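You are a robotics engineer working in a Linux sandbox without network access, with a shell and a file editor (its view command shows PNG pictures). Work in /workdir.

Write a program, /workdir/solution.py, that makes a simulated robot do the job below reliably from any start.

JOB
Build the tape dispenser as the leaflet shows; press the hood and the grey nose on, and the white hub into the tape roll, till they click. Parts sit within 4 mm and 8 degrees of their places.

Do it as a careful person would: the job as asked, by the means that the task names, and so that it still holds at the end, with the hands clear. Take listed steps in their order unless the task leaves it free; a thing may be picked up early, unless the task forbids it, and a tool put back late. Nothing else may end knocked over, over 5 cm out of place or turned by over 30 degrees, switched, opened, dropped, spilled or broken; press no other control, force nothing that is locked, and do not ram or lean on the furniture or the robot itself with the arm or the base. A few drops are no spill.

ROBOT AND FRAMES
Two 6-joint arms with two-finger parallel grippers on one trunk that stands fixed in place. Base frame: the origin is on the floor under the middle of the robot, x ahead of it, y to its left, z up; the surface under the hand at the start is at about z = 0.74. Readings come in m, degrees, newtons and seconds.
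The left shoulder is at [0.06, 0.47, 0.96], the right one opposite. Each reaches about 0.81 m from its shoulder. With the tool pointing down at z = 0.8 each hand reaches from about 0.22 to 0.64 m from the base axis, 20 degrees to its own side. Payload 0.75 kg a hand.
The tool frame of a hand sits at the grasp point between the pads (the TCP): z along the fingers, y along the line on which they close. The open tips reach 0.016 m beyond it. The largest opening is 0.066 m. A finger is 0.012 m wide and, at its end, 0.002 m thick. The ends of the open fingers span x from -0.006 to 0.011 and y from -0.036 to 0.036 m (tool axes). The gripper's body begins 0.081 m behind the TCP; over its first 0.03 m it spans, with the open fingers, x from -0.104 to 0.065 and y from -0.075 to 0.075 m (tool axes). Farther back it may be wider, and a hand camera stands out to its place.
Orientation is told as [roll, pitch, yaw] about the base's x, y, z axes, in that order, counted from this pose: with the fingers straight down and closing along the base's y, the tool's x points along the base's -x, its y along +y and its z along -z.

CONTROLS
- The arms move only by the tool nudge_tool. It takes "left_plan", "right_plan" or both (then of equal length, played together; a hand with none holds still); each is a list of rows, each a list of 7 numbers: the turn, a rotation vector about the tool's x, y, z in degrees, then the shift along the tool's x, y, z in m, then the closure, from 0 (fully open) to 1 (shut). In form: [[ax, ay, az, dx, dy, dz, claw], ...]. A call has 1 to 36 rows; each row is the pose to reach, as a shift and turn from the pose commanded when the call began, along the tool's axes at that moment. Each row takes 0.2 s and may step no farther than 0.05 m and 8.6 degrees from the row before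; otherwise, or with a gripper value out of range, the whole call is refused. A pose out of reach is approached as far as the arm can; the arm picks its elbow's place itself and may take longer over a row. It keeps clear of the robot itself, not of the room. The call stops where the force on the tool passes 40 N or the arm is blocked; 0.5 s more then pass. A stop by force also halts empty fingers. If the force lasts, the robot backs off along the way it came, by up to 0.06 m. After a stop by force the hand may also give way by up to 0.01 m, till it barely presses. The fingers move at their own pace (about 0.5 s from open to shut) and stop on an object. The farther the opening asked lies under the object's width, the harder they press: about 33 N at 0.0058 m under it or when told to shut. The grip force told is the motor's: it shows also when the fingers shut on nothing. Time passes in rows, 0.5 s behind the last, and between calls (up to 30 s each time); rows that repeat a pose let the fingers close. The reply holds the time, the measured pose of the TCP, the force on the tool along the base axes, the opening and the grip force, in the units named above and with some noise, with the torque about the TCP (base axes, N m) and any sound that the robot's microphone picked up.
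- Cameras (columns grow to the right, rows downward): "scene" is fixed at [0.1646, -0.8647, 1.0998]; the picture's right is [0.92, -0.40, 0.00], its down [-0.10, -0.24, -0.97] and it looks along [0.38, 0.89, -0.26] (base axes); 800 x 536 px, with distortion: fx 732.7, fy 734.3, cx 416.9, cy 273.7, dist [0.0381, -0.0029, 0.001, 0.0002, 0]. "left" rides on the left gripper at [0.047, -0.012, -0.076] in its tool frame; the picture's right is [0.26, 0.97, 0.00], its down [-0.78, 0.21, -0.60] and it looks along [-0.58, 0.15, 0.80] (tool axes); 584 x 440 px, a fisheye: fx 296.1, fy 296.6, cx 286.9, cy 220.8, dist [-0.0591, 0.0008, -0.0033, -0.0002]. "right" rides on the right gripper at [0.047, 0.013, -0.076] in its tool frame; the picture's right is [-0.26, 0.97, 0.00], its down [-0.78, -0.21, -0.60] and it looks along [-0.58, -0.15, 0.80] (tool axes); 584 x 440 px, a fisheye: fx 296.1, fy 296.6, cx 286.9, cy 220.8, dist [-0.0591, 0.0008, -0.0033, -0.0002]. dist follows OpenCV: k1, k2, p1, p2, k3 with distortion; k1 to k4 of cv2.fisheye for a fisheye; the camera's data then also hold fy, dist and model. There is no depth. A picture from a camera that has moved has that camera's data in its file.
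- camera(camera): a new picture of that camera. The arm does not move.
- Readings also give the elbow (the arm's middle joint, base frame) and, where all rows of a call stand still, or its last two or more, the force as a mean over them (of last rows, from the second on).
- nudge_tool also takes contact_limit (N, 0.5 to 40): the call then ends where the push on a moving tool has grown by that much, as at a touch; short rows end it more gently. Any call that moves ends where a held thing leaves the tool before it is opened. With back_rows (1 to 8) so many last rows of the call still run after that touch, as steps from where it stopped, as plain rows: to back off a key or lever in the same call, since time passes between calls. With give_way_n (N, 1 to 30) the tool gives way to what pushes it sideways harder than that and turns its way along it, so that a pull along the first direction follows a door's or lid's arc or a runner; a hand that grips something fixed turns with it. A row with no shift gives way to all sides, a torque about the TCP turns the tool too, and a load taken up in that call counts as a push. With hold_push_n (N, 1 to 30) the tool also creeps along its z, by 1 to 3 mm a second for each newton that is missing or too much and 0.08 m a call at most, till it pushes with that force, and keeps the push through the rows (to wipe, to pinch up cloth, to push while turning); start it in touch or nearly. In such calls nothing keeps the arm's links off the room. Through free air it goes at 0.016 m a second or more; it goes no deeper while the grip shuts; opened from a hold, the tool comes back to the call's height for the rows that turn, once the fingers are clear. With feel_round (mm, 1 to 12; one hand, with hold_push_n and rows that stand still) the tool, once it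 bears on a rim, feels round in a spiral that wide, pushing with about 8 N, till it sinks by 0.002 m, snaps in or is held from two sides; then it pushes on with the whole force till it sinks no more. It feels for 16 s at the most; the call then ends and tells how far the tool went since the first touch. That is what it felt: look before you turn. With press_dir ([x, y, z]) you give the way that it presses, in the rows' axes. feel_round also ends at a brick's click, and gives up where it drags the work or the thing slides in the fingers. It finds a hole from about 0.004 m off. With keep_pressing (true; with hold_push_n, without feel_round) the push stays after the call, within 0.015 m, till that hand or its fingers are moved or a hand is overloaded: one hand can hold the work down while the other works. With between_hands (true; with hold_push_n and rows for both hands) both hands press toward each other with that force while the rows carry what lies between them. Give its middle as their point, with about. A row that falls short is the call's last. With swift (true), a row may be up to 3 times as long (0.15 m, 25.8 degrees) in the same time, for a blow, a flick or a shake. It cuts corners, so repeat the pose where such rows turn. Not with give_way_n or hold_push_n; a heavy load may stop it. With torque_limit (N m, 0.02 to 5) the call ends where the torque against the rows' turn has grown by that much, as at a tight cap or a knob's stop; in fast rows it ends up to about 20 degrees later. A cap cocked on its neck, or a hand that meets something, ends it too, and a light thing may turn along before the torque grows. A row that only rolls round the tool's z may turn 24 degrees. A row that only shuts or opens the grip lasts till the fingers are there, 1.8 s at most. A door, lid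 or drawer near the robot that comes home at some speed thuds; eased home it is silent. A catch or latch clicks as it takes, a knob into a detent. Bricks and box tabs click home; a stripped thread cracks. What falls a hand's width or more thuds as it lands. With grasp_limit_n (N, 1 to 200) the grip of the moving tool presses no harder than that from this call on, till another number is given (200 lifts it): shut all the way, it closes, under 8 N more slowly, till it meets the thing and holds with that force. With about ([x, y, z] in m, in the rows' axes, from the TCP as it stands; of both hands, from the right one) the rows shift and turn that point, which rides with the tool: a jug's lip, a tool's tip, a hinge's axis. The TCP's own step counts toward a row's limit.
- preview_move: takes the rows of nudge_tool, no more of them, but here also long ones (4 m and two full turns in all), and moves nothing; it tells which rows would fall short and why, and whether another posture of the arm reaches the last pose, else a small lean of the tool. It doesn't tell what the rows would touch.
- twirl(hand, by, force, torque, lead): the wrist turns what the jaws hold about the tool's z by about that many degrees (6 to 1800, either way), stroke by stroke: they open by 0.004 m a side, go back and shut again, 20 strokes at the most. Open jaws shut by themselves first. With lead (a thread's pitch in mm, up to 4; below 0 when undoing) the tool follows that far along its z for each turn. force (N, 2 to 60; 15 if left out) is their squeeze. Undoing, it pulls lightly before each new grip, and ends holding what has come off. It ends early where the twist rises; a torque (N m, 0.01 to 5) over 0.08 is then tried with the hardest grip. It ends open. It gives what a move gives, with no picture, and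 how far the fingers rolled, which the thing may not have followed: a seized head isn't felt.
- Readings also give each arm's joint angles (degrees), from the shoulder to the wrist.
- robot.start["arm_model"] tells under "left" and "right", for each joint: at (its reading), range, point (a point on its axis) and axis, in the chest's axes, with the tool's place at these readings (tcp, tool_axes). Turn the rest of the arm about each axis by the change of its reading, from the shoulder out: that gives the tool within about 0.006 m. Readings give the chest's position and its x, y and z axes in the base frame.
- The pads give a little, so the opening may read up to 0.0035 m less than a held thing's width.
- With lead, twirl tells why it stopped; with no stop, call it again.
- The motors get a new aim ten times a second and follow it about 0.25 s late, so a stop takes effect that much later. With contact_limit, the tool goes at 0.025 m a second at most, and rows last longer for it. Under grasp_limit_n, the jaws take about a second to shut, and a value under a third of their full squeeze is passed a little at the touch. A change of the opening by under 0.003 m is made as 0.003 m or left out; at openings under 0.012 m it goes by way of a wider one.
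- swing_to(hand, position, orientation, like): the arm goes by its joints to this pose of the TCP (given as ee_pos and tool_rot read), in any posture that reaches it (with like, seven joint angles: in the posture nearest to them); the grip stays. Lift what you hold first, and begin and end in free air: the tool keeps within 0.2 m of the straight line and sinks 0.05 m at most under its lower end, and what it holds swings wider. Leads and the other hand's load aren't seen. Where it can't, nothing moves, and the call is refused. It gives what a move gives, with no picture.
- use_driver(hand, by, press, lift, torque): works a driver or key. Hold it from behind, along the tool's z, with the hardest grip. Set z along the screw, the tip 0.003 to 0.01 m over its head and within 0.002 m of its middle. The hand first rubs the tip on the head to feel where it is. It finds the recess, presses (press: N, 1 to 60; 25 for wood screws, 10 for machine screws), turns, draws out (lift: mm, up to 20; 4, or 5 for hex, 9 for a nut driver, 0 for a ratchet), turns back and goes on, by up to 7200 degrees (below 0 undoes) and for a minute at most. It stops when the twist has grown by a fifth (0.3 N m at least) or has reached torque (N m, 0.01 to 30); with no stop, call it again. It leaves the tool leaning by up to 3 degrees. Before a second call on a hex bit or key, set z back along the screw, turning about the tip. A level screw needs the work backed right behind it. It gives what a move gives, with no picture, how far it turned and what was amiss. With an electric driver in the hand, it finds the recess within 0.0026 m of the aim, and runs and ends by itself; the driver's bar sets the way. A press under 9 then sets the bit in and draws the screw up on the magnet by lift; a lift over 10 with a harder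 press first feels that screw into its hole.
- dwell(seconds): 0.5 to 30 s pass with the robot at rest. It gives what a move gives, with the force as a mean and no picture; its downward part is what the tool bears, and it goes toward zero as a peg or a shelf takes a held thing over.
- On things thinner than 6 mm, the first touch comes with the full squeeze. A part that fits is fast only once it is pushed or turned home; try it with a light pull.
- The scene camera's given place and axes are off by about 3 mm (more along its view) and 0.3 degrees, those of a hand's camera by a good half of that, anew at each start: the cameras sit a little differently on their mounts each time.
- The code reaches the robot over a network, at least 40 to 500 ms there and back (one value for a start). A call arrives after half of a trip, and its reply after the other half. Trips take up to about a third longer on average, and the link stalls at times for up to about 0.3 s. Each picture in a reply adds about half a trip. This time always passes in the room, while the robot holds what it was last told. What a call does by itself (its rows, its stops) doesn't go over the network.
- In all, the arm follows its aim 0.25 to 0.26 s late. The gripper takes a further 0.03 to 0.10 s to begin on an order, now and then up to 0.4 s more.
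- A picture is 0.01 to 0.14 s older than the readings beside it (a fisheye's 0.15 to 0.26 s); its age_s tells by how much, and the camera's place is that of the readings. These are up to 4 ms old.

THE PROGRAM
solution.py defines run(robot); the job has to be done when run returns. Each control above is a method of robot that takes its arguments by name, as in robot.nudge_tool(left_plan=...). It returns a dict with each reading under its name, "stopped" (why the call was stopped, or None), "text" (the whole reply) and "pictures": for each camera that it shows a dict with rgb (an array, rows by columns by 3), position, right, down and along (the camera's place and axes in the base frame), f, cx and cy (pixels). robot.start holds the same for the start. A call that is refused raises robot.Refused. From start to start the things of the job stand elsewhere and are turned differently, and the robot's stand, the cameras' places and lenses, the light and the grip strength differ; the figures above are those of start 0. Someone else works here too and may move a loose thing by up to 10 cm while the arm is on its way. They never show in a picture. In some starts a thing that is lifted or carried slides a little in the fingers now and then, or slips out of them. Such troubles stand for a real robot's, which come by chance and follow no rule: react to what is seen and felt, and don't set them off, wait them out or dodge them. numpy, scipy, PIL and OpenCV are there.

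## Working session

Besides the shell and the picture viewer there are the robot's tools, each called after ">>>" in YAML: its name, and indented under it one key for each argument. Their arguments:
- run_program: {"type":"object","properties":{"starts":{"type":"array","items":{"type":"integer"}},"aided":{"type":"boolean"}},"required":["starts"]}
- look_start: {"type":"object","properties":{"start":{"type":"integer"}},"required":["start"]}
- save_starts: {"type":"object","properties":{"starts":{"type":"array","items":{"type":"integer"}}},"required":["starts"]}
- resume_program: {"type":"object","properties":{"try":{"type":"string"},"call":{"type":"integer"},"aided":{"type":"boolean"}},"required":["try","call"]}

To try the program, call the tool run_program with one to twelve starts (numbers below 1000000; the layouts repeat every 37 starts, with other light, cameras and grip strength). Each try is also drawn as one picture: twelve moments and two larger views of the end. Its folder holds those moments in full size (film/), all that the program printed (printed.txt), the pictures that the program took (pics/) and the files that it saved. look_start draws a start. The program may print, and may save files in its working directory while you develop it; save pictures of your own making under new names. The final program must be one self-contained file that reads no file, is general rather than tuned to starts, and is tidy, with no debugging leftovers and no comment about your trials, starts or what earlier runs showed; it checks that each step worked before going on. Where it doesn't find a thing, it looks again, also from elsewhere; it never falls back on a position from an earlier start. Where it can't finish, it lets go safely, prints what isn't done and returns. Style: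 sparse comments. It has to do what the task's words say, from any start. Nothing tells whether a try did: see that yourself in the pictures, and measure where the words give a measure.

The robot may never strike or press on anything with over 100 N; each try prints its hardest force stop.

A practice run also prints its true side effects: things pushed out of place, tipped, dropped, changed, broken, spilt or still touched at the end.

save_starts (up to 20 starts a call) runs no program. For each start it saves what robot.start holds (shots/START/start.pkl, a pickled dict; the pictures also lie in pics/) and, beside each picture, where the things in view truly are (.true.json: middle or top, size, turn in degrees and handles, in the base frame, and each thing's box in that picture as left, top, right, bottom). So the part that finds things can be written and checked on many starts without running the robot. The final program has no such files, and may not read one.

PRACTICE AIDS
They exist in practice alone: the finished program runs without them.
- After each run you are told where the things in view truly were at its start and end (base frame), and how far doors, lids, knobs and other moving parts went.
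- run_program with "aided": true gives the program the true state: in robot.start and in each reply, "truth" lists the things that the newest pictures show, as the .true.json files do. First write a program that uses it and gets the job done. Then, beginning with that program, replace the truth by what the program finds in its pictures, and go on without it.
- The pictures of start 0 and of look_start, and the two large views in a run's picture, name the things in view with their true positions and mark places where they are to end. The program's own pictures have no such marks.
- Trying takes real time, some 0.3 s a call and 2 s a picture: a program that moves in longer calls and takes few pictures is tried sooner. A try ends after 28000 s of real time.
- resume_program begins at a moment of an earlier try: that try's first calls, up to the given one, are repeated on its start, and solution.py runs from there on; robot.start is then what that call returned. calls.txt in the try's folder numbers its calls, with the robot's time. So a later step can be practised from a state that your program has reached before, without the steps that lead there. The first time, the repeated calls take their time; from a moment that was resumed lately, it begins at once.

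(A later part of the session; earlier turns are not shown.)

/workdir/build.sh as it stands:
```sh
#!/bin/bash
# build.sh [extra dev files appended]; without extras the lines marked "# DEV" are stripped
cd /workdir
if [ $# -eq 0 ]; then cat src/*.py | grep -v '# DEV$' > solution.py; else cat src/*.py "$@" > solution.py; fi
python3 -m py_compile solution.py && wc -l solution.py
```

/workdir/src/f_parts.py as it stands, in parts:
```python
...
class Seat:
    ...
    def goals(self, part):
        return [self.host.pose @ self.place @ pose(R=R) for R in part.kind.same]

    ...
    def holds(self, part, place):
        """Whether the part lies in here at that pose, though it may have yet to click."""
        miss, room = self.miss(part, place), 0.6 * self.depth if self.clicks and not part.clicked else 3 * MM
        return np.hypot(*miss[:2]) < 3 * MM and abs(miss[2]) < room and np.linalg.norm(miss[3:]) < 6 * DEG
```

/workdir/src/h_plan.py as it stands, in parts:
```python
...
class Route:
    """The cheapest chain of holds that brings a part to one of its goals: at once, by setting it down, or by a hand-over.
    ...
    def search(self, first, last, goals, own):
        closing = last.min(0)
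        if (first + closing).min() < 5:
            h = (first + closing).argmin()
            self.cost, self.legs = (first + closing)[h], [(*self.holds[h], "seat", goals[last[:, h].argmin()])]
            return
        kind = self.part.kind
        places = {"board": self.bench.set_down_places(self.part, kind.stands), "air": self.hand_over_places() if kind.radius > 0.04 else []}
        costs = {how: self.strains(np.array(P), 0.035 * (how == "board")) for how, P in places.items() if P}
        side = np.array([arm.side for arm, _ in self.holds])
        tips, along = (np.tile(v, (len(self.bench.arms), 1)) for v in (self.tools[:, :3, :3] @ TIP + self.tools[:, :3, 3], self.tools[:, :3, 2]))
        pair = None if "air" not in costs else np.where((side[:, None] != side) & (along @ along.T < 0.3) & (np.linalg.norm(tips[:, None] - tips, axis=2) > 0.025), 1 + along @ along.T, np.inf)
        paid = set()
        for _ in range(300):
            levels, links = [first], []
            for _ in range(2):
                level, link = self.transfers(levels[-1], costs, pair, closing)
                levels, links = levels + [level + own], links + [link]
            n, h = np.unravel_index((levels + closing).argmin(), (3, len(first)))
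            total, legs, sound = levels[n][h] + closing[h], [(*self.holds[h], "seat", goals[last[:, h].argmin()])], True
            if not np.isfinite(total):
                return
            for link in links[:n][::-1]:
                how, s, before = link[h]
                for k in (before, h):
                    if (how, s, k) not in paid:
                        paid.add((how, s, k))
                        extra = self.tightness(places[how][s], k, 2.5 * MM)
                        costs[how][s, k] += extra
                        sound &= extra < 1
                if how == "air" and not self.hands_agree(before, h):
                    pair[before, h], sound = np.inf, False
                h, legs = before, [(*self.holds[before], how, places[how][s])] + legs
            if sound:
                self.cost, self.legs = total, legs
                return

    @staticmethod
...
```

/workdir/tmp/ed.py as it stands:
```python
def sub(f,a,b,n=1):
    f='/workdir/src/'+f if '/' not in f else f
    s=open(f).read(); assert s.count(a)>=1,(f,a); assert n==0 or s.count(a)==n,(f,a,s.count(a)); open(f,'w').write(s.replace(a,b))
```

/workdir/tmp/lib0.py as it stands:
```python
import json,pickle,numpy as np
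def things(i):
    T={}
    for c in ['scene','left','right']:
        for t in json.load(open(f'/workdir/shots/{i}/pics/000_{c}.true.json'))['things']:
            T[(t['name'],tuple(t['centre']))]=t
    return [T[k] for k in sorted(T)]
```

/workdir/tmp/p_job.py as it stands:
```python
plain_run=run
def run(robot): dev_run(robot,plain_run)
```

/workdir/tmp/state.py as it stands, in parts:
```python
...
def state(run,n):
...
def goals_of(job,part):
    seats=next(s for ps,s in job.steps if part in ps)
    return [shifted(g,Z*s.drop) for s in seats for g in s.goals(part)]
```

```bash
cd /workdir/tmp && cat > e2.py <<'EOF'
from state import *
job=state('025_start232',134); b=job.bench; p=b.nose; print(p.grip is None)
for ease in (0,1):
    t=time.time(); r=Route(b,p,goals_of(job,p),ease); print(ease,r.cost,round(time.time()-t,1),[(a.side,h,(T[:3,3]*1e3).round()) for a,g,h,T in r.legs], len(r.checked))
EOF
python3 e2.py; grep -h "route" ../runs/02[05]_*/trace.txt | grep -E "^#[0-9/p]+ (nose|weight|hood) route" | grep board | sed -E 's/^#[^ ]+ //; s/route [0-9.]+ //' | cut -c1-9 | sort | uniq -c
```

```text
True
0 inf 4.8 [] 570
1 6.563765312899952 3.3 [('right', 'board', array([ -60., -260.,    8.])), ('right', 'seat', array([ -1., -72.,  60.]))] 394
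      1 hood 0 [(
      1 hood 1 [(
      7 nose 0 [(
      7 nose 1 [(
      6 weight 0 
      5 weight 1 
```

```bash
cd /workdir/tmp && python3 - <<'EOF'
from ed import sub
sub('h_plan.py','''        if (first + closing).min() < 5:
            h = (first + closing).argmin()
            self.cost, self.legs = (first + closing)[h], [(*self.holds[h], "seat", goals[last[:, h].argmin()])]
            return
''','''        h = (first + closing).argmin()
        if np.isfinite(first[h] + closing[h]):
            self.cost, self.legs = first[h] + closing[h], [(*self.holds[h], "seat", goals[last[:, h].argmin()])]
        if self.cost < 5:
            return
''')
sub('h_plan.py','''            total, legs, sound = levels[n][h] + closing[h], [(*self.holds[h], "seat", goals[last[:, h].argmin()])], True
            if not np.isfinite(total):
                return
''','''            total, legs = levels[n][h] + closing[h], [(*self.holds[h], "seat", goals[last[:, h].argmin()])]
            if total >= self.cost - 0.8:
                return
''')
sub('h_plan.py','''                        sound &= extra < 1
''','''                        total += extra
''')
sub('h_plan.py','pair[before, h], sound = np.inf, False','pair[before, h] = total = np.inf')
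sub('h_plan.py','''            if sound:
                self.cost, self.legs = total, legs
                return
''','''            if total < self.cost:
                self.cost, self.legs = total, legs
''')
EOF
python3 e2.py; sed -n 1,60p tplan.py
```

```text
True
0 8.063275559188458 4.6 [('right', 'board', array([ -60., -260.,    8.])), ('right', 'seat', array([ -1., -72.,  60.]))] 566
1 7.34160412837403 3.7 [('right', 'board', array([ -60., -260.,    8.])), ('right', 'seat', array([ -1., -72.,  60.]))] 425
from dev import *
from lib0 import things
P=pickle.load(open('startposes.pkl','rb')); rng=np.random.default_rng(0)
def setup(i):
    s=pickle.load(open(f'../shots/{i}/start.pkl','rb')); T=things(i); W=pose(np.r_[[t for t in T if t['name']=='dispenser base'][0]['centre'][:2],0.749])
    rb=types.SimpleNamespace(start=s); b=Bench(rb); b.arms=[Arm(rb,side,W) for side in PARKED]; V=[]
    for a in b.arms: a.q=a.chain.solve(PARKED[a.side])
    for c in('scene','left','right'):
        v=View(s['pictures'][c]); v.pose=P[i,c][0]; v.set_balance(b.things()); V.append(v)
    b.furniture=[(PLATFORM,inv(W)),(NEIGHBOURS,HERE)]
    b.find_leaflet(V)
    ws=list(b.weights)
    for t in T:
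        p=ws.pop() if 'iron' in t['name'] else b.hood if 'hood' in t['name'] else b.nose if 'nose' in t['name'] else None
        if p is None: continue
        c=np.array(t['centre'])-W[:3,3]; R=about_z((t['yaw']+90)*DEG); tilt=t['tilt']
        if tilt>=80: R=R@QUARTER_X; tilt-=90
        out=-Y if c[1]<-0.305 and abs(c[0]+0.04)<0.125 else X*np.sign(c[0]); R=rot(np.cross(Z,out)*tilt*DEG)@R
        p.pose=pose(c-R@p.kind.middle,R)
    return b,W
def desc(r,part):
    out=[]; place=part.pose
    for arm,g,how,T in r.legs:
        a,c=place@g.tool,T@g.tool; place=T
        out.append(f"{arm.side[0].upper()}{g.width*1e3:.0f}{'' if g.turn is None else 's%.0f'%np.degrees(np.linalg.norm(g.turn))}:{np.degrees(np.arccos(-a[2,2])):.0f}>{np.degrees(np.arccos(-c[2,2])):.0f}{how[0]}")
    return f'{r.cost:.1f} '+','.join(out)
if __name__=='__main__':
  done=set()
  for i in map(int,sys.argv[2:]):
    b,W=setup(i); pl=Planner(b); t0=time.time(); line=f'{i} {W[:2,3]}'
    def do(p,seats):
        global line
        G=[S@pose(R=R) for S in seats for R in p.kind.same]; r=Route(b,p,G); r=r if r.legs else Route(b,p,G,1); r=r if r.legs or p not in b.weights else Route(b,p,G,0,True); line+=f' | {p.name[:2]} '+'E'*r.ease+desc(r,p); p.pose=r.legs[-1][3] if r.legs else seats[0]
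    pockets=[at(0,-38,24),at(0,-70,24)]
    if sys.argv[1] in 'aw':
        for w in sorted(b.weights,key=lambda w:-min(np.linalg.norm(w.middle-apply(a.to_work,a.chain.shoulder)) for a in b.arms)):
            do(w,pockets); pockets=[S for S in pockets if abs(S[1,3]-w.pose[1,3])>0.01]
        if sys.argv[1]=='a': do(b.hood,[at(0,-54,22)]); do(b.nose,[at(0,-72,60.5)])
    else:
        b.weights[0].pose,b.weights[1].pose=pockets; b.hood.pose=at(0,-54,22); b.nose.pose=at(0,-72,60.5)
        do(b.roller,[at(0,-38,58.25)]); slots=[at(x,42,47) for x in(19,-19)]
        for w,S in zip(b.plates,slots): do(w,[S])
        do(b.hub,[b.roll.pose]); wheel=Part('wheel',b.kinds['wheel'],b.hub.pose); b.parts=b.parts[:-2]+[wheel]; do(wheel,[at(0,42,75,QUARTER_Y)])
    print(line,'%.0fs'%(time.time()-t0),flush=True)
```

```bash
cd /workdir/tmp && (timeout 570 python3 tplan.py a $(seq 0 2 36) > ta0.txt 2>&1 &) ; timeout 570 python3 tplan.py a $(seq 1 2 36) > ta1.txt 2>&1; sleep 5; cat ta0.txt ta1.txt | sort -n | sed -E 's/ \[[^]]*\]//' | cut -c1-150
```

```text
0 | we 13.7 R34s16:55>55b,R24:20>20s | we 1.9 R40:20>20s | ho 3.2 R48:10>10s | no 4.7 R25:40>50s 4s
1 | we 5.5 L40:45>45s | we 5.5 R40:57>60s | ho 4.4 R48:30>30s | no 7.5 R25:0>0b,R25:40>50s 8s
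2 | we 2.1 R24:30>30s | we 1.9 R40:20>20s | ho 2.9 R48:20>20s | no 5.1 R25:30>60s 4s
3 | we 2.7 R40:30>30s | we 4.2 R40:40>50s | ho 1.9 R48:40>40s | no 8.0 L25:0>0b,R25:40>50s 5s
4 | we 2.3 R40:30>30s | we 1.3 L40:10>10s | ho 3.1 R48:20>20s | no 4.4 R25:40>50s 4s
5 | we 3.0 R24:30>30s | we 1.6 R40:20>20s | ho 1.3 R48:20>20s | no 9.6 R25:5>30b,R25:40>50s 7s
6 | we 8.2 R40:50>55s | we 2.3 R40:30>30s | ho 4.8 R48:30>20s | no 7.4 R25:0>0b,R25:40>50s 7s
7 | we 3.2 R40:40>40s | we 3.1 R40:30>30s | ho 1.9 R48:30>30s | no 7.9 L25:10>10b,R25:40>50s 6s
8 | we 2.1 R40:40>40s | we 4.2 R40:43>45s | ho 1.0 R48:24>30s | no 6.7 R25:30>60b,R25:20>20s 5s
9 | we 2.2 R24:30>30s | we 3.6 R40:30>30s | ho 2.4 R48:30>30s | no 5.4 R25:30>60s 4s
10 | we 1.1 R40:20>20s | we 0.8 R40:0>0s | ho 0.8 R48:10>10s | no 8.2 R25:0>0b,R25:40>50s 8s
11 | we 3.0 R40:40>40s | we 5.8 R40:0>0b,R40:50>40s | ho 1.9 R48:30>30s | no 7.4 L25:0>0b,R25:40>50s 6s
12 | we 5.1 R40:45>45s | we 1.7 R40:20>20s | ho 2.4 R48:10>10s | no 8.0 L25:0>0b,R25:40>50s 9s
13 | we 4.6 R40:40>40s | we 1.6 R40:28>40s | ho 1.3 R48:16>20s | no 8.2 L25:10>10b,R25:40>50s 4s
14 | we 2.6 L40:33>40s | we 3.4 R40:40>40s | ho 4.7 R48:37>30s | no 6.0 R25:30>60s 5s
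15 | we 4.4 L24:25>45s | we 3.0 R40:20>20s | ho 5.0 R48:10>10b,R48:40>40s | no 5.8 R25:30>60s 5s
16 | we 12.0 R24:52>65b,R24:40>40s | we 8.7 L40:35>55s | ho 3.4 R48:40>40s | no 8.5 L25:10>10b,R25:40>50s 8s
17 | we 2.6 R40:40>40s | we 1.4 R40:20>20s | ho 1.4 R48:20>20s | no 8.8 R25:0>0b,R25:40>50s 8s
18 | we 4.3 R40:45>45s | we 9.8 R24:40>40b,R40:50>50s | ho 4.5 R48:30>30s | no 6.5 R25:30>60s 4s
19 | we 2.9 R24:29>40s | we 2.8 R40:28>30s | ho 1.2 R48:30>30s | no 5.1 R25:56>60s 4s
20 | we 2.4 R24:30>30s | we 4.5 R24:20>20b,R40:30>30s | ho 2.4 R48:20>20s | no 4.5 R25:40>50s 3s
21 | we 4.5 L24:35>35s | we 5.8 R24:30>40b,R40:30>30s | ho 1.7 R48:30>30s | no 4.5 R25:40>50s 4s
22 | we 7.5 R36:20>20b,R40:50>40s | we 4.1 R40:20>20s | ho 1.6 R48:40>40s | no 8.3 R25:0>0b,R25:40>50s 8s
23 | we 13.6 R34s16:55>55b,L24:40>40s | we 9.9 L24:20>20b,L40:40>40s | ho 7.9 R48:7>10b,L48:40>40s | no 9.6 R25:10>10b,R25:30>60s 8s
24 | we 7.0 L40:40>40b,R24:30>30s | we 7.4 R24:40>40b,R40:40>40s | ho 2.2 R48:40>40s | no 4.7 R25:40>50s 4s
25 | we 1.7 R24:22>40s | we 0.9 R40:20>20s | ho 2.7 R48:10>10s | no 3.2 R25:40>50s 3s
26 | we 11.3 L34s16:50>50b,R24:30>30s | we 12.7 R24:40>55b,R40:30>30s | ho 2.6 R48:30>30s | no 9.0 L25:10>10b,R25:40>50s 7s
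27 | we 2.6 R40:30>30s | we 2.6 R40:40>40s | ho 5.3 R48:0>0b,R48:40>40s | no 7.4 L25:0>0b,R25:40>50s 6s
28 | we 10.8 L36:35>35b,R40:45>45s | we 0.8 R40:20>20s | ho 1.4 R48:10>10s | no 8.6 R25:0>0b,R25:50>40s 7s
29 | we 6.2 R40:40>50s | we 9.5 R24:50>50b,R40:50>50s | ho 3.1 R48:40>40s | no 4.7 R25:40>50s 4s
30 | we 3.7 L40:20>20b,R40:10>10s | we 1.2 R40:16>10s | ho 1.8 R48:0>0s | no 8.4 R25:0>0b,R25:40>50s 7s
31 | we 1.7 R40:40>40s | we 6.8 R40:20>20b,R40:55>35s | ho 1.2 R48:20>20s | no 4.8 R25:40>50s 7s
32 | we 3.8 R40:45>45s | we 2.8 L40:40>40s | ho 2.2 R48:29>40s | no 4.7 R25:40>50s 3s
33 | we 1.6 R40:20>20s | we 1.8 R40:20>20s | ho 1.7 R48:30>30s | no 7.1 R25:30>60s 5s
34 | we 2.4 R24:26>40s | we 0.6 R40:10>10s | ho 1.0 R48:10>10s | no 4.6 R25:40>50s 3s
35 | we 5.5 R40:25>65s | we 1.5 R40:20>20s | ho 1.3 R48:39>30s | no 8.5 R25:0>0b,R25:40>50s 7s
```

```bash
cd /workdir/tmp && tail -1 ta0.txt | cut -c1-150; (timeout 400 python3 tplan.py b 0 1 2 3 4 > ta0.txt 2>&1 &) ; timeout 400 python3 tplan.py b 5 9 10 18 23 > ta1.txt 2>&1; sleep 8; cat ta0.txt ta1.txt | sort -n | cut -c1-170; cd .. && ./build.sh tmp/rec.py tmp/p_job.py
```

```text
36 [ 0.55 -0.02] | we 12.3 L29s8:40>40b,R24:30>30s | we 5.0 R40:51>60s | ho 2.0 R48:28>40s | no 8.4 R25:0>0b,R25:40>50s 9s
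0 [ 0.55 -0.07] | ro 3.0 R14:20>20s | si 10.0 L6:40>37a,R6:53>50s | si 2.8 L6:50>50s | hu 1.3 L6:12>12s | wh 6.8 L6:0>45a,R17:45>50s 7s
1 [0.5  0.08] | ro 2.2 L14:10>22s | si 0.4 L6:20>20s | si 0.4 L6:10>10s | hu 0.4 L6:0>0s | wh 8.5 L6:0>45a,R17:45>60s 8s
2 [ 0.55 -0.07] | ro 3.0 R14:20>20s | si 10.0 L6:40>37a,R6:53>50s | si 2.8 L6:50>50s | hu 1.3 L6:12>12s | wh 6.8 L6:0>45a,R17:45>50s 8s
3 [0.5  0.03] | ro 3.5 L14:20>28s | si 0.8 L6:30>30s | si 0.5 L6:20>20s | hu 0.4 L6:0>0s | wh 7.1 L6:0>45a,R17:45>60s 8s
4 [0.45 0.08] | ro 2.0 L14:0>20s | si 0.3 L6:10>10s | si 0.4 L6:10>10s | hu 0.4 L6:0>0s | wh 6.9 L6:0>45a,R17:45>60s 9s
5 [ 0.5  -0.02] | ro 3.0 R14:20>20s | si 1.9 L6:30>30s | si 0.8 L6:30>30s | hu 0.4 L6:0>0s | wh 6.5 L6:0>45a,R17:45>50s 7s
9 [ 0.55 -0.02] | ro 4.1 R14:20>22s | si 4.4 L6:50>50s | si 1.6 L6:50>50s | hu 0.6 L6:12>12s | wh 7.6 L6:0>45a,R17:45>60s 6s
10 [ 0.45 -0.02] | ro 2.3 R14:10>10s | si 0.6 L6:30>30s | si 0.5 L6:20>20s | hu 0.4 L6:0>0s | wh 6.2 L6:0>45a,R17:45>40s 9s
18 [0.55 0.03] | ro 5.3 L14:30>36s | si 2.8 L6:30>30s | si 0.9 L6:40>40s | hu 0.4 L6:0>0s | wh 10.9 L6:0>45a,R17:45>60s 7s
23 [0.55 0.08] | ro 3.0 L14:20>28s | si 1.4 L6:30>30s | si 0.6 L6:30>30s | hu 0.4 L6:0>0s | wh 12.1 L6:0>45a,R17:45>56a,L17:45>40s 7s
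2331 solution.py
```

>>> run_program:
  starts: [232,234,235,236,237,238,239,240,241,242,243,244]

```text
start 232: the program ran to its end; ended at 616 s after 344 calls; force stops 0; side effects: none; picture: runs/026_start232/film.png
truly, at the start (base frame, m): side plate middle [0.436, 0.2, 0.792], turned -90.0 degrees; iron weight middle [0.545, -0.088, 0.767], turned 64.0 degrees; side plate middle [0.484, 0.2, 0.792], turned -90.0 degrees; iron weight middle [0.503, -0.158, 0.767], turned 136.0 degrees; guide roller middle [0.33, -0.085, 0.76], turned -90.0 degrees; tape hub middle [0.335, 0.05, 0.778], turned -90.0 degrees; weight hood middle [0.322, -0.161, 0.77], turned 4.0 degrees; grey tape nose middle [0.463, -0.396, 0.748], turned -75.0 degrees; new tape roll middle [0.335, 0.19, 0.779], turned -90.0 degrees; dispenser work board middle [0.41, -0.02, 0.758], turned -90.0 degrees; dispenser base middle [0.45, -0.02, 0.76], turned -90.0 degrees
truly, at the end (base frame, m): side plate middle [0.43, 0.023, 0.796], turned -90.0 degrees; side plate middle [0.468, 0.023, 0.796], turned -90.0 degrees; guide roller middle [0.448, -0.058, 0.805], turned -90.0 degrees; tape hub middle [0.449, 0.022, 0.824], turned 90.0 degrees; weight hood middle [0.449, -0.073, 0.792], turned -90.0 degrees; grey tape nose middle [0.449, -0.091, 0.81], turned -91.0 degrees; new tape roll middle [0.449, 0.022, 0.824], turned 90.0 degrees; bright steel tab middle [0.575, -0.481, 0.764], turned -90.0 degrees; black plastic sleeve middle [0.575, -0.517, 0.761], turned -90.0 degrees; black plastic sleeve middle [0.625, -0.499, 0.761], turned -90.0 degrees; bright steel tab middle [0.625, -0.535, 0.764], turned -90.0 degrees; black plastic sleeve middle [0.625, -0.571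, 0.761], turned -90.0 degrees
The tape dispenser is built.

start 234: the program ran to its end; ended at 745 s after 373 calls; force stops 0; side effects: none; picture: runs/026_start234/film.png
truly, at the start (base frame, m): side plate middle [0.436, 0.25, 0.792], turned -90.0 degrees; iron weight middle [0.582, -0.065, 0.752], turned 16.0 degrees; side plate middle [0.484, 0.25, 0.792], turned -90.0 degrees; iron weight middle [0.531, -0.236, 0.767], turned 141.0 degrees; guide roller middle [0.33, -0.036, 0.76], turned -90.0 degrees; tape hub middle [0.335, 0.1, 0.778], turned -90.0 degrees; weight hood middle [0.388, -0.143, 0.77], turned -153.0 degrees; grey tape nose middle [0.27, 0.048, 0.757], turned -157.0 degrees; new tape roll middle [0.335, 0.24, 0.779], turned -90.0 degrees; dispenser work board middle [0.41, 0.03, 0.758], turned -90.0 degrees; dispenser base middle [0.45, 0.03, 0.76], turned -90.0 degrees
truly, at the end (base frame, m): side plate middle [0.431, 0.071, 0.796], turned -89.0 degrees; side plate middle [0.469, 0.071, 0.796], turned -89.0 degrees; guide roller middle [0.453, -0.009, 0.805], turned -89.0 degrees; tape hub middle [0.448, 0.072, 0.824], turned 91.0 degrees; weight hood middle [0.451, -0.025, 0.792], turned -90.0 degrees; grey tape nose middle [0.451, -0.043, 0.81], turned -90.0 degrees; new tape roll middle [0.448, 0.072, 0.824], turned 91.0 degrees; rusty reject tab middle [0.575, -0.503, 0.764], turned -90.0 degrees; black plastic sleeve middle [0.575, -0.467, 0.761], turned -90.0 degrees; bright steel tab middle [0.575, -0.431, 0.764], turned -90.0 degrees; bright steel tab middle [0.575, -0.539, 0.764], turned -90.0 degrees; bright steel tab middle [0.625, -0.485, 0.764], turned -90.0 degrees; black plastic sleeve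 middle [0.625, -0.449, 0.761], turned -90.0 degrees; black plastic sleeve middle [0.625, -0.521, 0.761], turned -90.0 degrees
The tape dispenser is built.

start 235: the program ran to its end; ended at 708 s after 338 calls; force stops 0; side effects: none; picture: runs/026_start235/film.png
truly, at the start (base frame, m): side plate middle [0.486, 0.2, 0.792], turned -90.0 degrees; iron weight middle [0.613, -0.185, 0.764], turned -138.0 degrees; side plate middle [0.534, 0.2, 0.792], turned -90.0 degrees; iron weight middle [0.586, 0.015, 0.767], turned 33.0 degrees; guide roller middle [0.38, -0.085, 0.76], turned -90.0 degrees; tape hub middle [0.385, 0.05, 0.778], turned -90.0 degrees; weight hood middle [0.295, -0.111, 0.766], turned 47.0 degrees; grey tape nose middle [0.471, 0.112, 0.757], turned -66.0 degrees; new tape roll middle [0.385, 0.19, 0.779], turned -90.0 degrees; dispenser work board middle [0.46, -0.02, 0.758], turned -90.0 degrees; dispenser base middle [0.5, -0.02, 0.76], turned -90.0 degrees; tape dispenser leaflet middle [0.756, -0.071, 0.873], turned -92.0 degrees
truly, at the end (base frame, m): side plate middle [0.481, 0.021, 0.796], turned -90.0 degrees; side plate middle [0.518, 0.021, 0.796], turned -90.0 degrees; guide roller middle [0.498, -0.059, 0.805], turned -90.0 degrees; tape hub middle [0.498, 0.021, 0.824], turned 90.0 degrees; weight hood middle [0.5, -0.075, 0.792], turned -90.0 degrees; grey tape nose middle [0.5, -0.093, 0.81], turned -89.0 degrees; new tape roll middle [0.498, 0.021, 0.824], turned 90.0 degrees; bright steel tab middle [0.625, -0.481, 0.764], turned -90.0 degrees; black plastic sleeve middle [0.625, -0.517, 0.761], turned -90.0 degrees; rusty reject tab middle [0.625, -0.553, 0.764], turned -90.0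 degrees
The tape dispenser is built.

start 236: the program ran to its end; ended at 755 s after 321 calls; force stops 0; side effects: none; picture: runs/026_start236/film.png
truly, at the start (base frame, m): side plate middle [0.436, 0.3, 0.792], turned -90.0 degrees; iron weight middle [0.565, 0.041, 0.763], turned 124.0 degrees; side plate middle [0.484, 0.3, 0.792], turned -90.0 degrees; iron weight middle [0.51, -0.051, 0.767], turned -19.0 degrees; guide roller middle [0.33, 0.014, 0.76], turned -90.0 degrees; tape hub middle [0.335, 0.15, 0.778], turned -90.0 degrees; weight hood middle [0.421, -0.259, 0.767], turned -133.0 degrees; grey tape nose middle [0.302, 0.062, 0.757], turned -99.0 degrees; new tape roll middle [0.335, 0.29, 0.779], turned -90.0 degrees; dispenser base middle [0.45, 0.08, 0.76], turned -90.0 degrees; dispenser work board middle [0.41, 0.08, 0.758], turned -90.0 degrees; tape dispenser leaflet middle [0.722, 0.063, 0.873], turned -94.0 degrees
truly, at the end (base frame, m): side plate middle [0.432, 0.121, 0.796], turned -90.0 degrees; side plate middle [0.47, 0.121, 0.796], turned -90.0 degrees; guide roller middle [0.451, 0.041, 0.805], turned -90.0 degrees; tape hub middle [0.451, 0.12, 0.824], turned 91.0 degrees; weight hood middle [0.45, 0.025, 0.792], turned -90.0 degrees; grey tape nose middle [0.45, 0.007, 0.81], turned 91.0 degrees; new tape roll middle [0.451, 0.12, 0.824], turned 91.0 degrees; black plastic sleeve middle [0.575, -0.417, 0.761], turned -90.0 degrees; blue pack middle [0.58, -0.62, 0.755], turned -90.0 degrees
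The tape dispenser is built.

start 237: the program ran to its end; ended at 748 s after 352 calls; force stops 0; side effects: none; picture: runs/026_start237/film.png
truly, at the start (base frame, m): side plate middle [0.486, 0.25, 0.792], turned -90.0 degrees; iron weight middle [0.61, 0.071, 0.764], turned 75.0 degrees; side plate middle [0.534, 0.25, 0.792], turned -90.0 degrees; iron weight middle [0.555, -0.266, 0.767], turned -168.0 degrees; guide roller middle [0.38, -0.036, 0.76], turned -90.0 degrees; tape hub middle [0.385, 0.1, 0.778], turned -90.0 degrees; weight hood middle [0.344, -0.285, 0.77], turned -121.0 degrees; grey tape nose middle [0.287, 0.015, 0.748], turned -14.0 degrees; new tape roll middle [0.385, 0.24, 0.779], turned -90.0 degrees; dispenser work board middle [0.46, 0.03, 0.758], turned -90.0 degrees; dispenser base middle [0.5, 0.03, 0.76], turned -90.0 degrees
truly, at the end (base frame, m): side plate middle [0.481, 0.072, 0.796], turned -90.0 degrees; side plate middle [0.52, 0.072, 0.796], turned -90.0 degrees; guide roller middle [0.5, -0.009, 0.805], turned -91.0 degrees; tape hub middle [0.499, 0.072, 0.824], turned 91.0 degrees; weight hood middle [0.501, -0.024, 0.792], turned -90.0 degrees; grey tape nose middle [0.501, -0.042, 0.81], turned -90.0 degrees; new tape roll middle [0.499, 0.072, 0.824], turned 91.0 degrees; black plastic sleeve middle [0.625, -0.467, 0.761], turned -90.0 degrees; rusty reject tab middle [0.625, -0.503, 0.764], turned -90.0 degrees; bright steel tab middle [0.625, -0.539, 0.764], turned -90.0 degrees
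The tape dispenser is built.

start 238: the program ran to its end; ended at 745 s after 372 calls; force stops 3, the hardest at 40 N; side effects: none; picture: runs/026_start238/film.png
truly, at the start (base frame, m): side plate middle [0.536, 0.25, 0.792], turned -90.0 degrees; iron weight middle [0.683, 0.122, 0.752], turned -22.0 degrees; side plate middle [0.584, 0.25, 0.792], turned -90.0 degrees; iron weight middle [0.664, -0.035, 0.763], turned 128.0 degrees; guide roller middle [0.43, -0.036, 0.76], turned -90.0 degrees; tape hub middle [0.435, 0.1, 0.778], turned -90.0 degrees; weight hood middle [0.398, -0.237, 0.77], turned 99.0 degrees; grey tape nose middle [0.401, 0.003, 0.757], turned 92.0 degrees; new tape roll middle [0.435, 0.24, 0.779], turned -90.0 degrees; dispenser work board middle [0.51, 0.03, 0.758], turned -90.0 degrees; dispenser base middle [0.55, 0.03, 0.76], turned -90.0 degrees
truly, at the end (base frame, m): side plate middle [0.531, 0.072, 0.796], turned -90.0 degrees; side plate middle [0.57, 0.072, 0.796], turned -90.0 degrees; guide roller middle [0.55, -0.008, 0.805], turned -90.0 degrees; tape hub middle [0.55, 0.072, 0.824], turned 91.0 degrees; weight hood middle [0.55, -0.025, 0.792], turned -90.0 degrees; grey tape nose middle [0.55, -0.043, 0.81], turned -89.0 degrees; new tape roll middle [0.55, 0.072, 0.824], turned 91.0 degrees
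Trying again, as the left arm was stopped on its way.
Trying again, as the left arm was stopped on its way.
The tape dispenser is built.

start 239: the program ran to its end; ended at 657 s after 356 calls; force stops 0; side effects: none; picture: runs/026_start239/film.png
truly, at the start (base frame, m): side plate middle [0.436, 0.25, 0.792], turned -90.0 degrees; iron weight middle [0.478, -0.103, 0.767], turned 52.0 degrees; side plate middle [0.484, 0.25, 0.792], turned -90.0 degrees; iron weight middle [0.538, 0.003, 0.767], turned 76.0 degrees; guide roller middle [0.33, -0.035, 0.76], turned -90.0 degrees; tape hub middle [0.335, 0.1, 0.778], turned -90.0 degrees; weight hood middle [0.388, -0.129, 0.77], turned 46.0 degrees; grey tape nose middle [0.269, -0.239, 0.757], turned -170.0 degrees; new tape roll middle [0.335, 0.24, 0.779], turned -90.0 degrees; dispenser base middle [0.45, 0.03, 0.76], turned -90.0 degrees; dispenser work board middle [0.41, 0.03, 0.758], turned -90.0 degrees; tape dispenser leaflet middle [0.728, 0.105, 0.873], turned -91.0 degrees
truly, at the end (base frame, m): side plate middle [0.432, 0.072, 0.796], turned -90.0 degrees; side plate middle [0.47, 0.072, 0.796], turned 90.0 degrees; guide roller middle [0.45, -0.009, 0.805], turned -90.0 degrees; tape hub middle [0.45, 0.072, 0.824], turned 90.0 degrees; weight hood middle [0.451, -0.025, 0.792], turned -90.0 degrees; grey tape nose middle [0.451, -0.043, 0.81], turned -89.0 degrees; new tape roll middle [0.45, 0.072, 0.824], turned 90.0 degrees; rusty reject tab middle [0.575, -0.503, 0.764], turned -90.0 degrees; black plastic sleeve middle [0.575, -0.467, 0.761], turned -90.0 degrees; bright steel tab middle [0.575, -0.431, 0.764], turned -90.0 degrees; bright steel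 tab middle [0.575, -0.539, 0.764], turned -90.0 degrees; bright steel tab middle [0.625, -0.485, 0.764], turned -90.0 degrees; black plastic sleeve middle [0.625, -0.449, 0.761], turned -90.0 degrees; black plastic sleeve middle [0.625, -0.521, 0.761], turned -90.0 degrees
Trying again, as the side plate has slipped out.
Trying again, as the left arm can't reach that far.
Trying again, as the hub has slipped out.
The tape dispenser is built.

start 240: the program ran to its end; ended at 816 s after 395 calls; force stops 1, the hardest at 40 N; side effects: none; picture: runs/026_start240/film.png
truly, at the start (base frame, m): side plate middle [0.536, 0.25, 0.792], turned -90.0 degrees; iron weight middle [0.676, -0.142, 0.752], turned 1.0 degrees; side plate middle [0.584, 0.25, 0.792], turned -90.0 degrees; iron weight middle [0.632, -0.063, 0.767], turned -80.0 degrees; guide roller middle [0.43, -0.035, 0.76], turned -90.0 degrees; tape hub middle [0.435, 0.1, 0.778], turned -90.0 degrees; weight hood middle [0.427, -0.19, 0.77], turned 103.0 degrees; grey tape nose middle [0.348, -0.186, 0.748], turned 22.0 degrees; new tape roll middle [0.435, 0.24, 0.779], turned -90.0 degrees; dispenser work board middle [0.51, 0.03, 0.758], turned -90.0 degrees; dispenser base middle [0.55, 0.03, 0.76], turned -90.0 degrees
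truly, at the end (base frame, m): side plate middle [0.532, 0.071, 0.796], turned -90.0 degrees; side plate middle [0.569, 0.071, 0.796], turned -91.0 degrees; guide roller middle [0.55, -0.009, 0.805], turned -91.0 degrees; tape hub middle [0.55, 0.07, 0.824], turned -91.0 degrees; weight hood middle [0.55, -0.025, 0.792], turned -90.0 degrees; grey tape nose middle [0.549, -0.043, 0.81], turned -90.0 degrees; new tape roll middle [0.55, 0.07, 0.824], turned -91.0 degrees
Trying again, as the right arm was stopped on its way.
Trying again, as the nose is not where it was.
The tape dispenser is built.

start 241: the program ran to its end; ended at 737 s after 349 calls; force stops 0; side effects: none; picture: runs/026_start241/film.png
truly, at the start (base frame, m): side plate middle [0.486, 0.2, 0.792], turned -90.0 degrees; iron weight middle [0.619, -0.172, 0.763], turned 124.0 degrees; side plate middle [0.534, 0.2, 0.792], turned -90.0 degrees; iron weight middle [0.622, -0.287, 0.762], turned -111.0 degrees; guide roller middle [0.38, -0.085, 0.76], turned -90.0 degrees; tape hub middle [0.385, 0.05, 0.778], turned -90.0 degrees; weight hood middle [0.325, -0.282, 0.77], turned -61.0 degrees; grey tape nose middle [0.391, -0.352, 0.753], turned -83.0 degrees; new tape roll middle [0.385, 0.19, 0.779], turned -90.0 degrees; dispenser work board middle [0.46, -0.02, 0.758], turned -90.0 degrees; dispenser base middle [0.5, -0.02, 0.76], turned -90.0 degrees
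truly, at the end (base frame, m): side plate middle [0.482, 0.022, 0.796], turned -90.0 degrees; side plate middle [0.521, 0.022, 0.796], turned -90.0 degrees; guide roller middle [0.503, -0.058, 0.805], turned -90.0 degrees; tape hub middle [0.501, 0.021, 0.824], turned 90.0 degrees; weight hood middle [0.502, -0.074, 0.792], turned -90.0 degrees; grey tape nose middle [0.502, -0.092, 0.81], turned -90.0 degrees; new tape roll middle [0.501, 0.021, 0.824], turned 90.0 degrees; bright steel tab middle [0.625, -0.481, 0.764], turned -90.0 degrees; black plastic sleeve middle [0.625, -0.517, 0.761], turned -90.0 degrees; rusty reject tab middle [0.625, -0.553, 0.764], turned -90.0 degrees
Trying again, as the side plate is not where it was.
The tape dispenser is built.

start 242: the program ran to its end; ended at 655 s after 355 calls; force stops 0; side effects: none; picture: runs/026_start242/film.png
truly, at the start (base frame, m): side plate middle [0.536, 0.15, 0.792], turned -90.0 degrees; iron weight middle [0.638, -0.305, 0.767], turned -78.0 degrees; side plate middle [0.584, 0.15, 0.792], turned -90.0 degrees; iron weight middle [0.637, -0.128, 0.767], turned 102.0 degrees; guide roller middle [0.43, -0.136, 0.76], turned -90.0 degrees; tape hub middle [0.435, 0.0, 0.778], turned -90.0 degrees; weight hood middle [0.497, -0.25, 0.77], turned 36.0 degrees; grey tape nose middle [0.403, -0.181, 0.757], turned 94.0 degrees; new tape roll middle [0.435, 0.14, 0.779], turned -90.0 degrees; dispenser work board middle [0.51, -0.07, 0.758], turned -90.0 degrees; dispenser base middle [0.55, -0.07, 0.76], turned -90.0 degrees
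truly, at the end (base frame, m): side plate middle [0.531, -0.026, 0.796], turned -90.0 degrees; side plate middle [0.569, -0.026, 0.796], turned -90.0 degrees; guide roller middle [0.55, -0.106, 0.805], turned -90.0 degrees; tape hub middle [0.549, -0.025, 0.824], turned 90.0 degrees; weight hood middle [0.55, -0.122, 0.792], turned -90.0 degrees; grey tape nose middle [0.55, -0.14, 0.81], turned -89.0 degrees; new tape roll middle [0.549, -0.025, 0.824], turned 90.0 degrees
Trying again, as the left arm can't reach that far.
The tape dispenser is built.

start 243: the program ran to its end; ended at 762 s after 373 calls; force stops 0; side effects: none; picture: runs/026_start243/film.png
truly, at the start (base frame, m): side plate middle [0.486, 0.25, 0.792], turned -90.0 degrees; iron weight middle [0.613, -0.174, 0.764], turned 137.0 degrees; side plate middle [0.534, 0.25, 0.792], turned -90.0 degrees; iron weight middle [0.578, 0.052, 0.767], turned -121.0 degrees; guide roller middle [0.38, -0.035, 0.76], turned -90.0 degrees; tape hub middle [0.385, 0.1, 0.778], turned -90.0 degrees; weight hood middle [0.355, -0.212, 0.77], turned 16.0 degrees; grey tape nose middle [0.472, -0.193, 0.757], turned -55.0 degrees; new tape roll middle [0.385, 0.24, 0.779], turned -90.0 degrees; dispenser base middle [0.5, 0.03, 0.76], turned -90.0 degrees; dispenser work board middle [0.46, 0.03, 0.758], turned -90.0 degrees; tape dispenser leaflet middle [0.768, 0.14, 0.873], turned -94.0 degrees; bright steel tab middle [0.625, -0.431, 0.764], turned -90.0 degrees
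truly, at the end (base frame, m): side plate middle [0.482, 0.073, 0.796], turned -90.0 degrees; side plate middle [0.52, 0.073, 0.796], turned -90.0 degrees; guide roller middle [0.499, -0.008, 0.805], turned -91.0 degrees; tape hub middle [0.501, 0.072, 0.824], turned 90.0 degrees; weight hood middle [0.501, -0.024, 0.792], turned -90.0 degrees; grey tape nose middle [0.501, -0.042, 0.81], turned -89.0 degrees; new tape roll middle [0.501, 0.072, 0.824], turned 90.0 degrees; black plastic sleeve middle [0.625, -0.467, 0.761], turned -90.0 degrees; rusty reject tab middle [0.625, -0.503, 0.764], turned -90.0 degrees; bright steel tab middle [0.625, -0.539, 0.764], turned -90.0 degrees
The tape dispenser is built.

start 244: the program ran to its end; ended at 728 s after 399 calls; force stops 0; side effects: none; picture: runs/026_start244/film.png
truly, at the start (base frame, m): side plate middle [0.486, 0.25, 0.792], turned -90.0 degrees; iron weight middle [0.638, -0.194, 0.752], turned -43.0 degrees; side plate middle [0.534, 0.25, 0.792], turned -90.0 degrees; iron weight middle [0.581, -0.238, 0.767], turned 17.0 degrees; guide roller middle [0.38, -0.035, 0.76], turned -90.0 degrees; tape hub middle [0.385, 0.1, 0.778], turned -90.0 degrees; weight hood middle [0.338, -0.254, 0.77], turned -45.0 degrees; grey tape nose middle [0.498, -0.109, 0.757], turned -31.0 degrees; new tape roll middle [0.385, 0.24, 0.779], turned -90.0 degrees; dispenser work board middle [0.46, 0.03, 0.758], turned -90.0 degrees; dispenser base middle [0.5, 0.03, 0.76], turned -90.0 degrees
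truly, at the end (base frame, m): side plate middle [0.481, 0.073, 0.796], turned -89.0 degrees; side plate middle [0.519, 0.073, 0.796], turned -90.0 degrees; guide roller middle [0.499, -0.007, 0.805], turned -90.0 degrees; tape hub middle [0.501, 0.074, 0.824], turned 90.0 degrees; weight hood middle [0.501, -0.023, 0.792], turned -90.0 degrees; grey tape nose middle [0.501, -0.041, 0.81], turned -89.0 degrees; new tape roll middle [0.501, 0.074, 0.824], turned 90.0 degrees; bright steel tab middle [0.625, -0.431, 0.764], turned -90.0 degrees; black plastic sleeve middle [0.625, -0.467, 0.761], turned -90.0 degrees; rusty reject tab middle [0.625, -0.503, 0.764], turned -90.0 degrees; bright steel tab middle [0.625, -0.539, 0.764], turned -90.0 degrees
The tape dispenser is built.
```

```bash
cd /workdir && cp -r src versions/v9 && ls versions && wc -l src/*.py && cat build.sh && cat tmp/tr.sh && for s in 238 239 240 241 242; do echo == $s; grep -B3 -A2 TROUBLE runs/026_start$s/trace.txt | cut -c1-220; done
```

```text
v1
v1b
v2
v3
v4
v5
v6
v7
v8
v9
   235 src/a_geom.py
    84 src/b_models.py
   328 src/c_vision.py
    70 src/d_kin.py
   294 src/e_arm.py
   178 src/f_parts.py
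   320 src/g_bench.py
   313 src/h_plan.py
   143 src/i_find.py
   336 src/j_job.py
  2301 total
#!/bin/bash
# build.sh [extra dev files appended]; without extras the lines marked "# DEV" are stripped
cd /workdir
if [ $# -eq 0 ]; then cat src/*.py | grep -v '# DEV$' > solution.py; else cat src/*.py "$@" > solution.py; fi
python3 -m py_compile solution.py && wc -l solution.py
#!/bin/bash
# tr.sh RUN from to [grep -v pattern]: compact trace between call numbers
awk -v a=$2 -v b=$3 '/^#/{split(substr($1,2),x,"/"); n=x[1]+0} n>=a&&n<=b' /workdir/runs/$1/trace.txt | grep -v "^Trying again" | grep -Ev "${4:-zzzz}" | sed -E 's/np\.float64\(([^)]*)\)/\1/g; s/array\(//g; s/ +/ /g; s/\/p[0-9]+//' | cut -c1-150
== 238
#79/p25   at grasp [ 1.15  0.26 -0.61  0.    0.25 -0.07]
#81/p26   grip 0.78 183  [-0.46  0.19 -0.56  0.54  0.08  0.04] loc 0.9 gap 0.0395
Trying again, as the left arm was stopped on its way.
#82/p26 TROUBLE the left arm was stopped on its way
#85/p27   grip 0.72 187  [0.03 0.07 0.06 0.36 0.12 0.27] loc 0.85 gap 0.0395
#85/p27 weight route 4.5 1 [('left', 40, False, 'seat', 55)]
Trying again, as the left arm was stopped on its way.
#87/p27 TROUBLE the left arm was stopped on its way
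#91/p28   grip 0.77 184  [-0.16  0.03  0.1   0.03  0.1   0.14] loc 0.69 gap 0.0395
#91/p28 weight route 4.8 1 [('left', 40, False, 'seat', 55)]
== 239
#206/p63   at grasp [ 0.25  0.77 -0.66  0.21  0.02 -0.14]
#208/p64   grip 0.53 154  [ 0.51  0.11 -1.71  0.84  0.15  0.34] loc 0.78 gap 0.0053
Trying again, as the side plate has slipped out.
#209/p64 TROUBLE the side plate has slipped out
#211/p65   grip 0.38 138 SLID [-7.41 -1.18  7.27 -0.22  4.28  0.13] loc 0.75 gap 0.0053
#211/p65 side plate route 0.4 1 [('left', 6, False, 'seat', 16)]
--
#225/p71   grip 0.67 166 SLID [ 1.58  0.27  0.95  0.29  9.85 -0.35] loc 0.7 gap 0.0053
#225/p71   hover [-0.29 -5.8  16.98 -9.43 -0.89 -0.49] foot [ 0.71 13.08] servo [ 0.17 -0.09  0.61]
Trying again, as the left arm can't reach that far.
#225/p71 TROUBLE the left arm can't reach that far
#228/p72   grip 0.6 181  [ 0.06 -0.    0.1   2.24  0.44 -0.93] loc 0.71 gap 0.0053
#228/p72 side plate route 1.3 1 [('left', 6, False, 'seat', 14)]
--
#288/p93   at grasp [-0.86  0.02  0.86  0.1   0.02 -0.05]
#290/p94   grip 0.84 153  [ 0.59  0.13 -1.52  0.26 -0.3   0.05] loc 0.78 gap 0.0046
Trying again, as the hub has slipped out.
#291/p94 TROUBLE the hub has slipped out
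#293/p95   grip 0.81 152  [ 0.02 -0.    0.07 -0.21  0.06  0.07] loc 0.8 gap 0.0046
#293/p95 hub route 0.4 1 [('left', 6, False, 'seat', 0)]
== 240
#82/p26   grip 0.77 183  [ 0.15  0.02 -0.16 -0.02 -0.07  0.03] loc 0.68 gap 0.0394
#82/p26 weight route 5.5 1 [('right', 40, False, 'seat', 50)]
Trying again, as the right arm was stopped on its way.
#84/p26 TROUBLE the right arm was stopped on its way
#86/p27   grip 0.76 183  [ 0.06  0.02 -0.03  0.24  0.16  0.03] loc 0.75 gap 0.0394
#86/p27 weight route 5.2 1 [('right', 40, False, 'seat', 50)]
--
#152/p47 nose route 5.7 0 [('right', 25, False, 'seat', 60)]
#156/p48   confirm 0.13 95 [-1.03 -0.19  0.15 -0.31  0.04 -1.52] loc 0.6
Trying again, as the nose is not where it was.
#156/p48 TROUBLE the nose is not where it was
#163/p50  inspect nose 2 (np.float64(0.5), np.float64(0.01), 0.18, 324, array([ -4.67,   2.41,   4.49,  56.01,  85.11, -82.71]))
#164/p51 nose candidates [(np.float64(1.36), 0.71, array([-225., -196.,   -0.])), (np.float64(0.37), 0.15, array([-126.,   26.,   15.])), (np.float64(0.81), 0.42, array([-223.,  314.,    3.]))]
== 241
#238/p73   sunk [ 0.04 -0.37  1.13 -0.16 -0.31  0.08] [ 3.  -2.6  7.3] 
#241/p74   confirm 0.43 177 [ 0.12  0.06 -0.33  0.27 -0.22  0.03] loc 0.61
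Trying again, as the side plate is not where it was.
#241/p74 TROUBLE the side plate is not where it was
#247/p76  inspect side plate 2 (np.float64(0.66), np.float64(0.36), 0.55, 368, array([ 0.39, -0.05,  0.16, -0.02, -0.57, -0.  ]))
#247/p76 side plate route 0.8 0 [('left', 6, False, 'seat', 30)]
== 242
#202/p64   hover [ 0.01 -0.36 21.39 -0.25 -0.14 -0.04] foot [0.14 0.54] servo [-1.08 -0.41  2.08]
#203/p64   sunk [-1.01  0.77  8.71 -0.    0.14  0.03] [-23.67  15.05   4.8 ] 
Trying again, as the left arm can't reach that far.
#203/p64 TROUBLE the left arm can't reach that far
#206/p65   grip 0.73 152  [-0.7   0.06  0.23 -0.41 -0.41  0.52] loc 0.61 gap 0.0047
#206/p65 side plate route 8.9 1 [('left', 6, False, 'air', 51), ('right', 6, False, 'seat', 50)]
```

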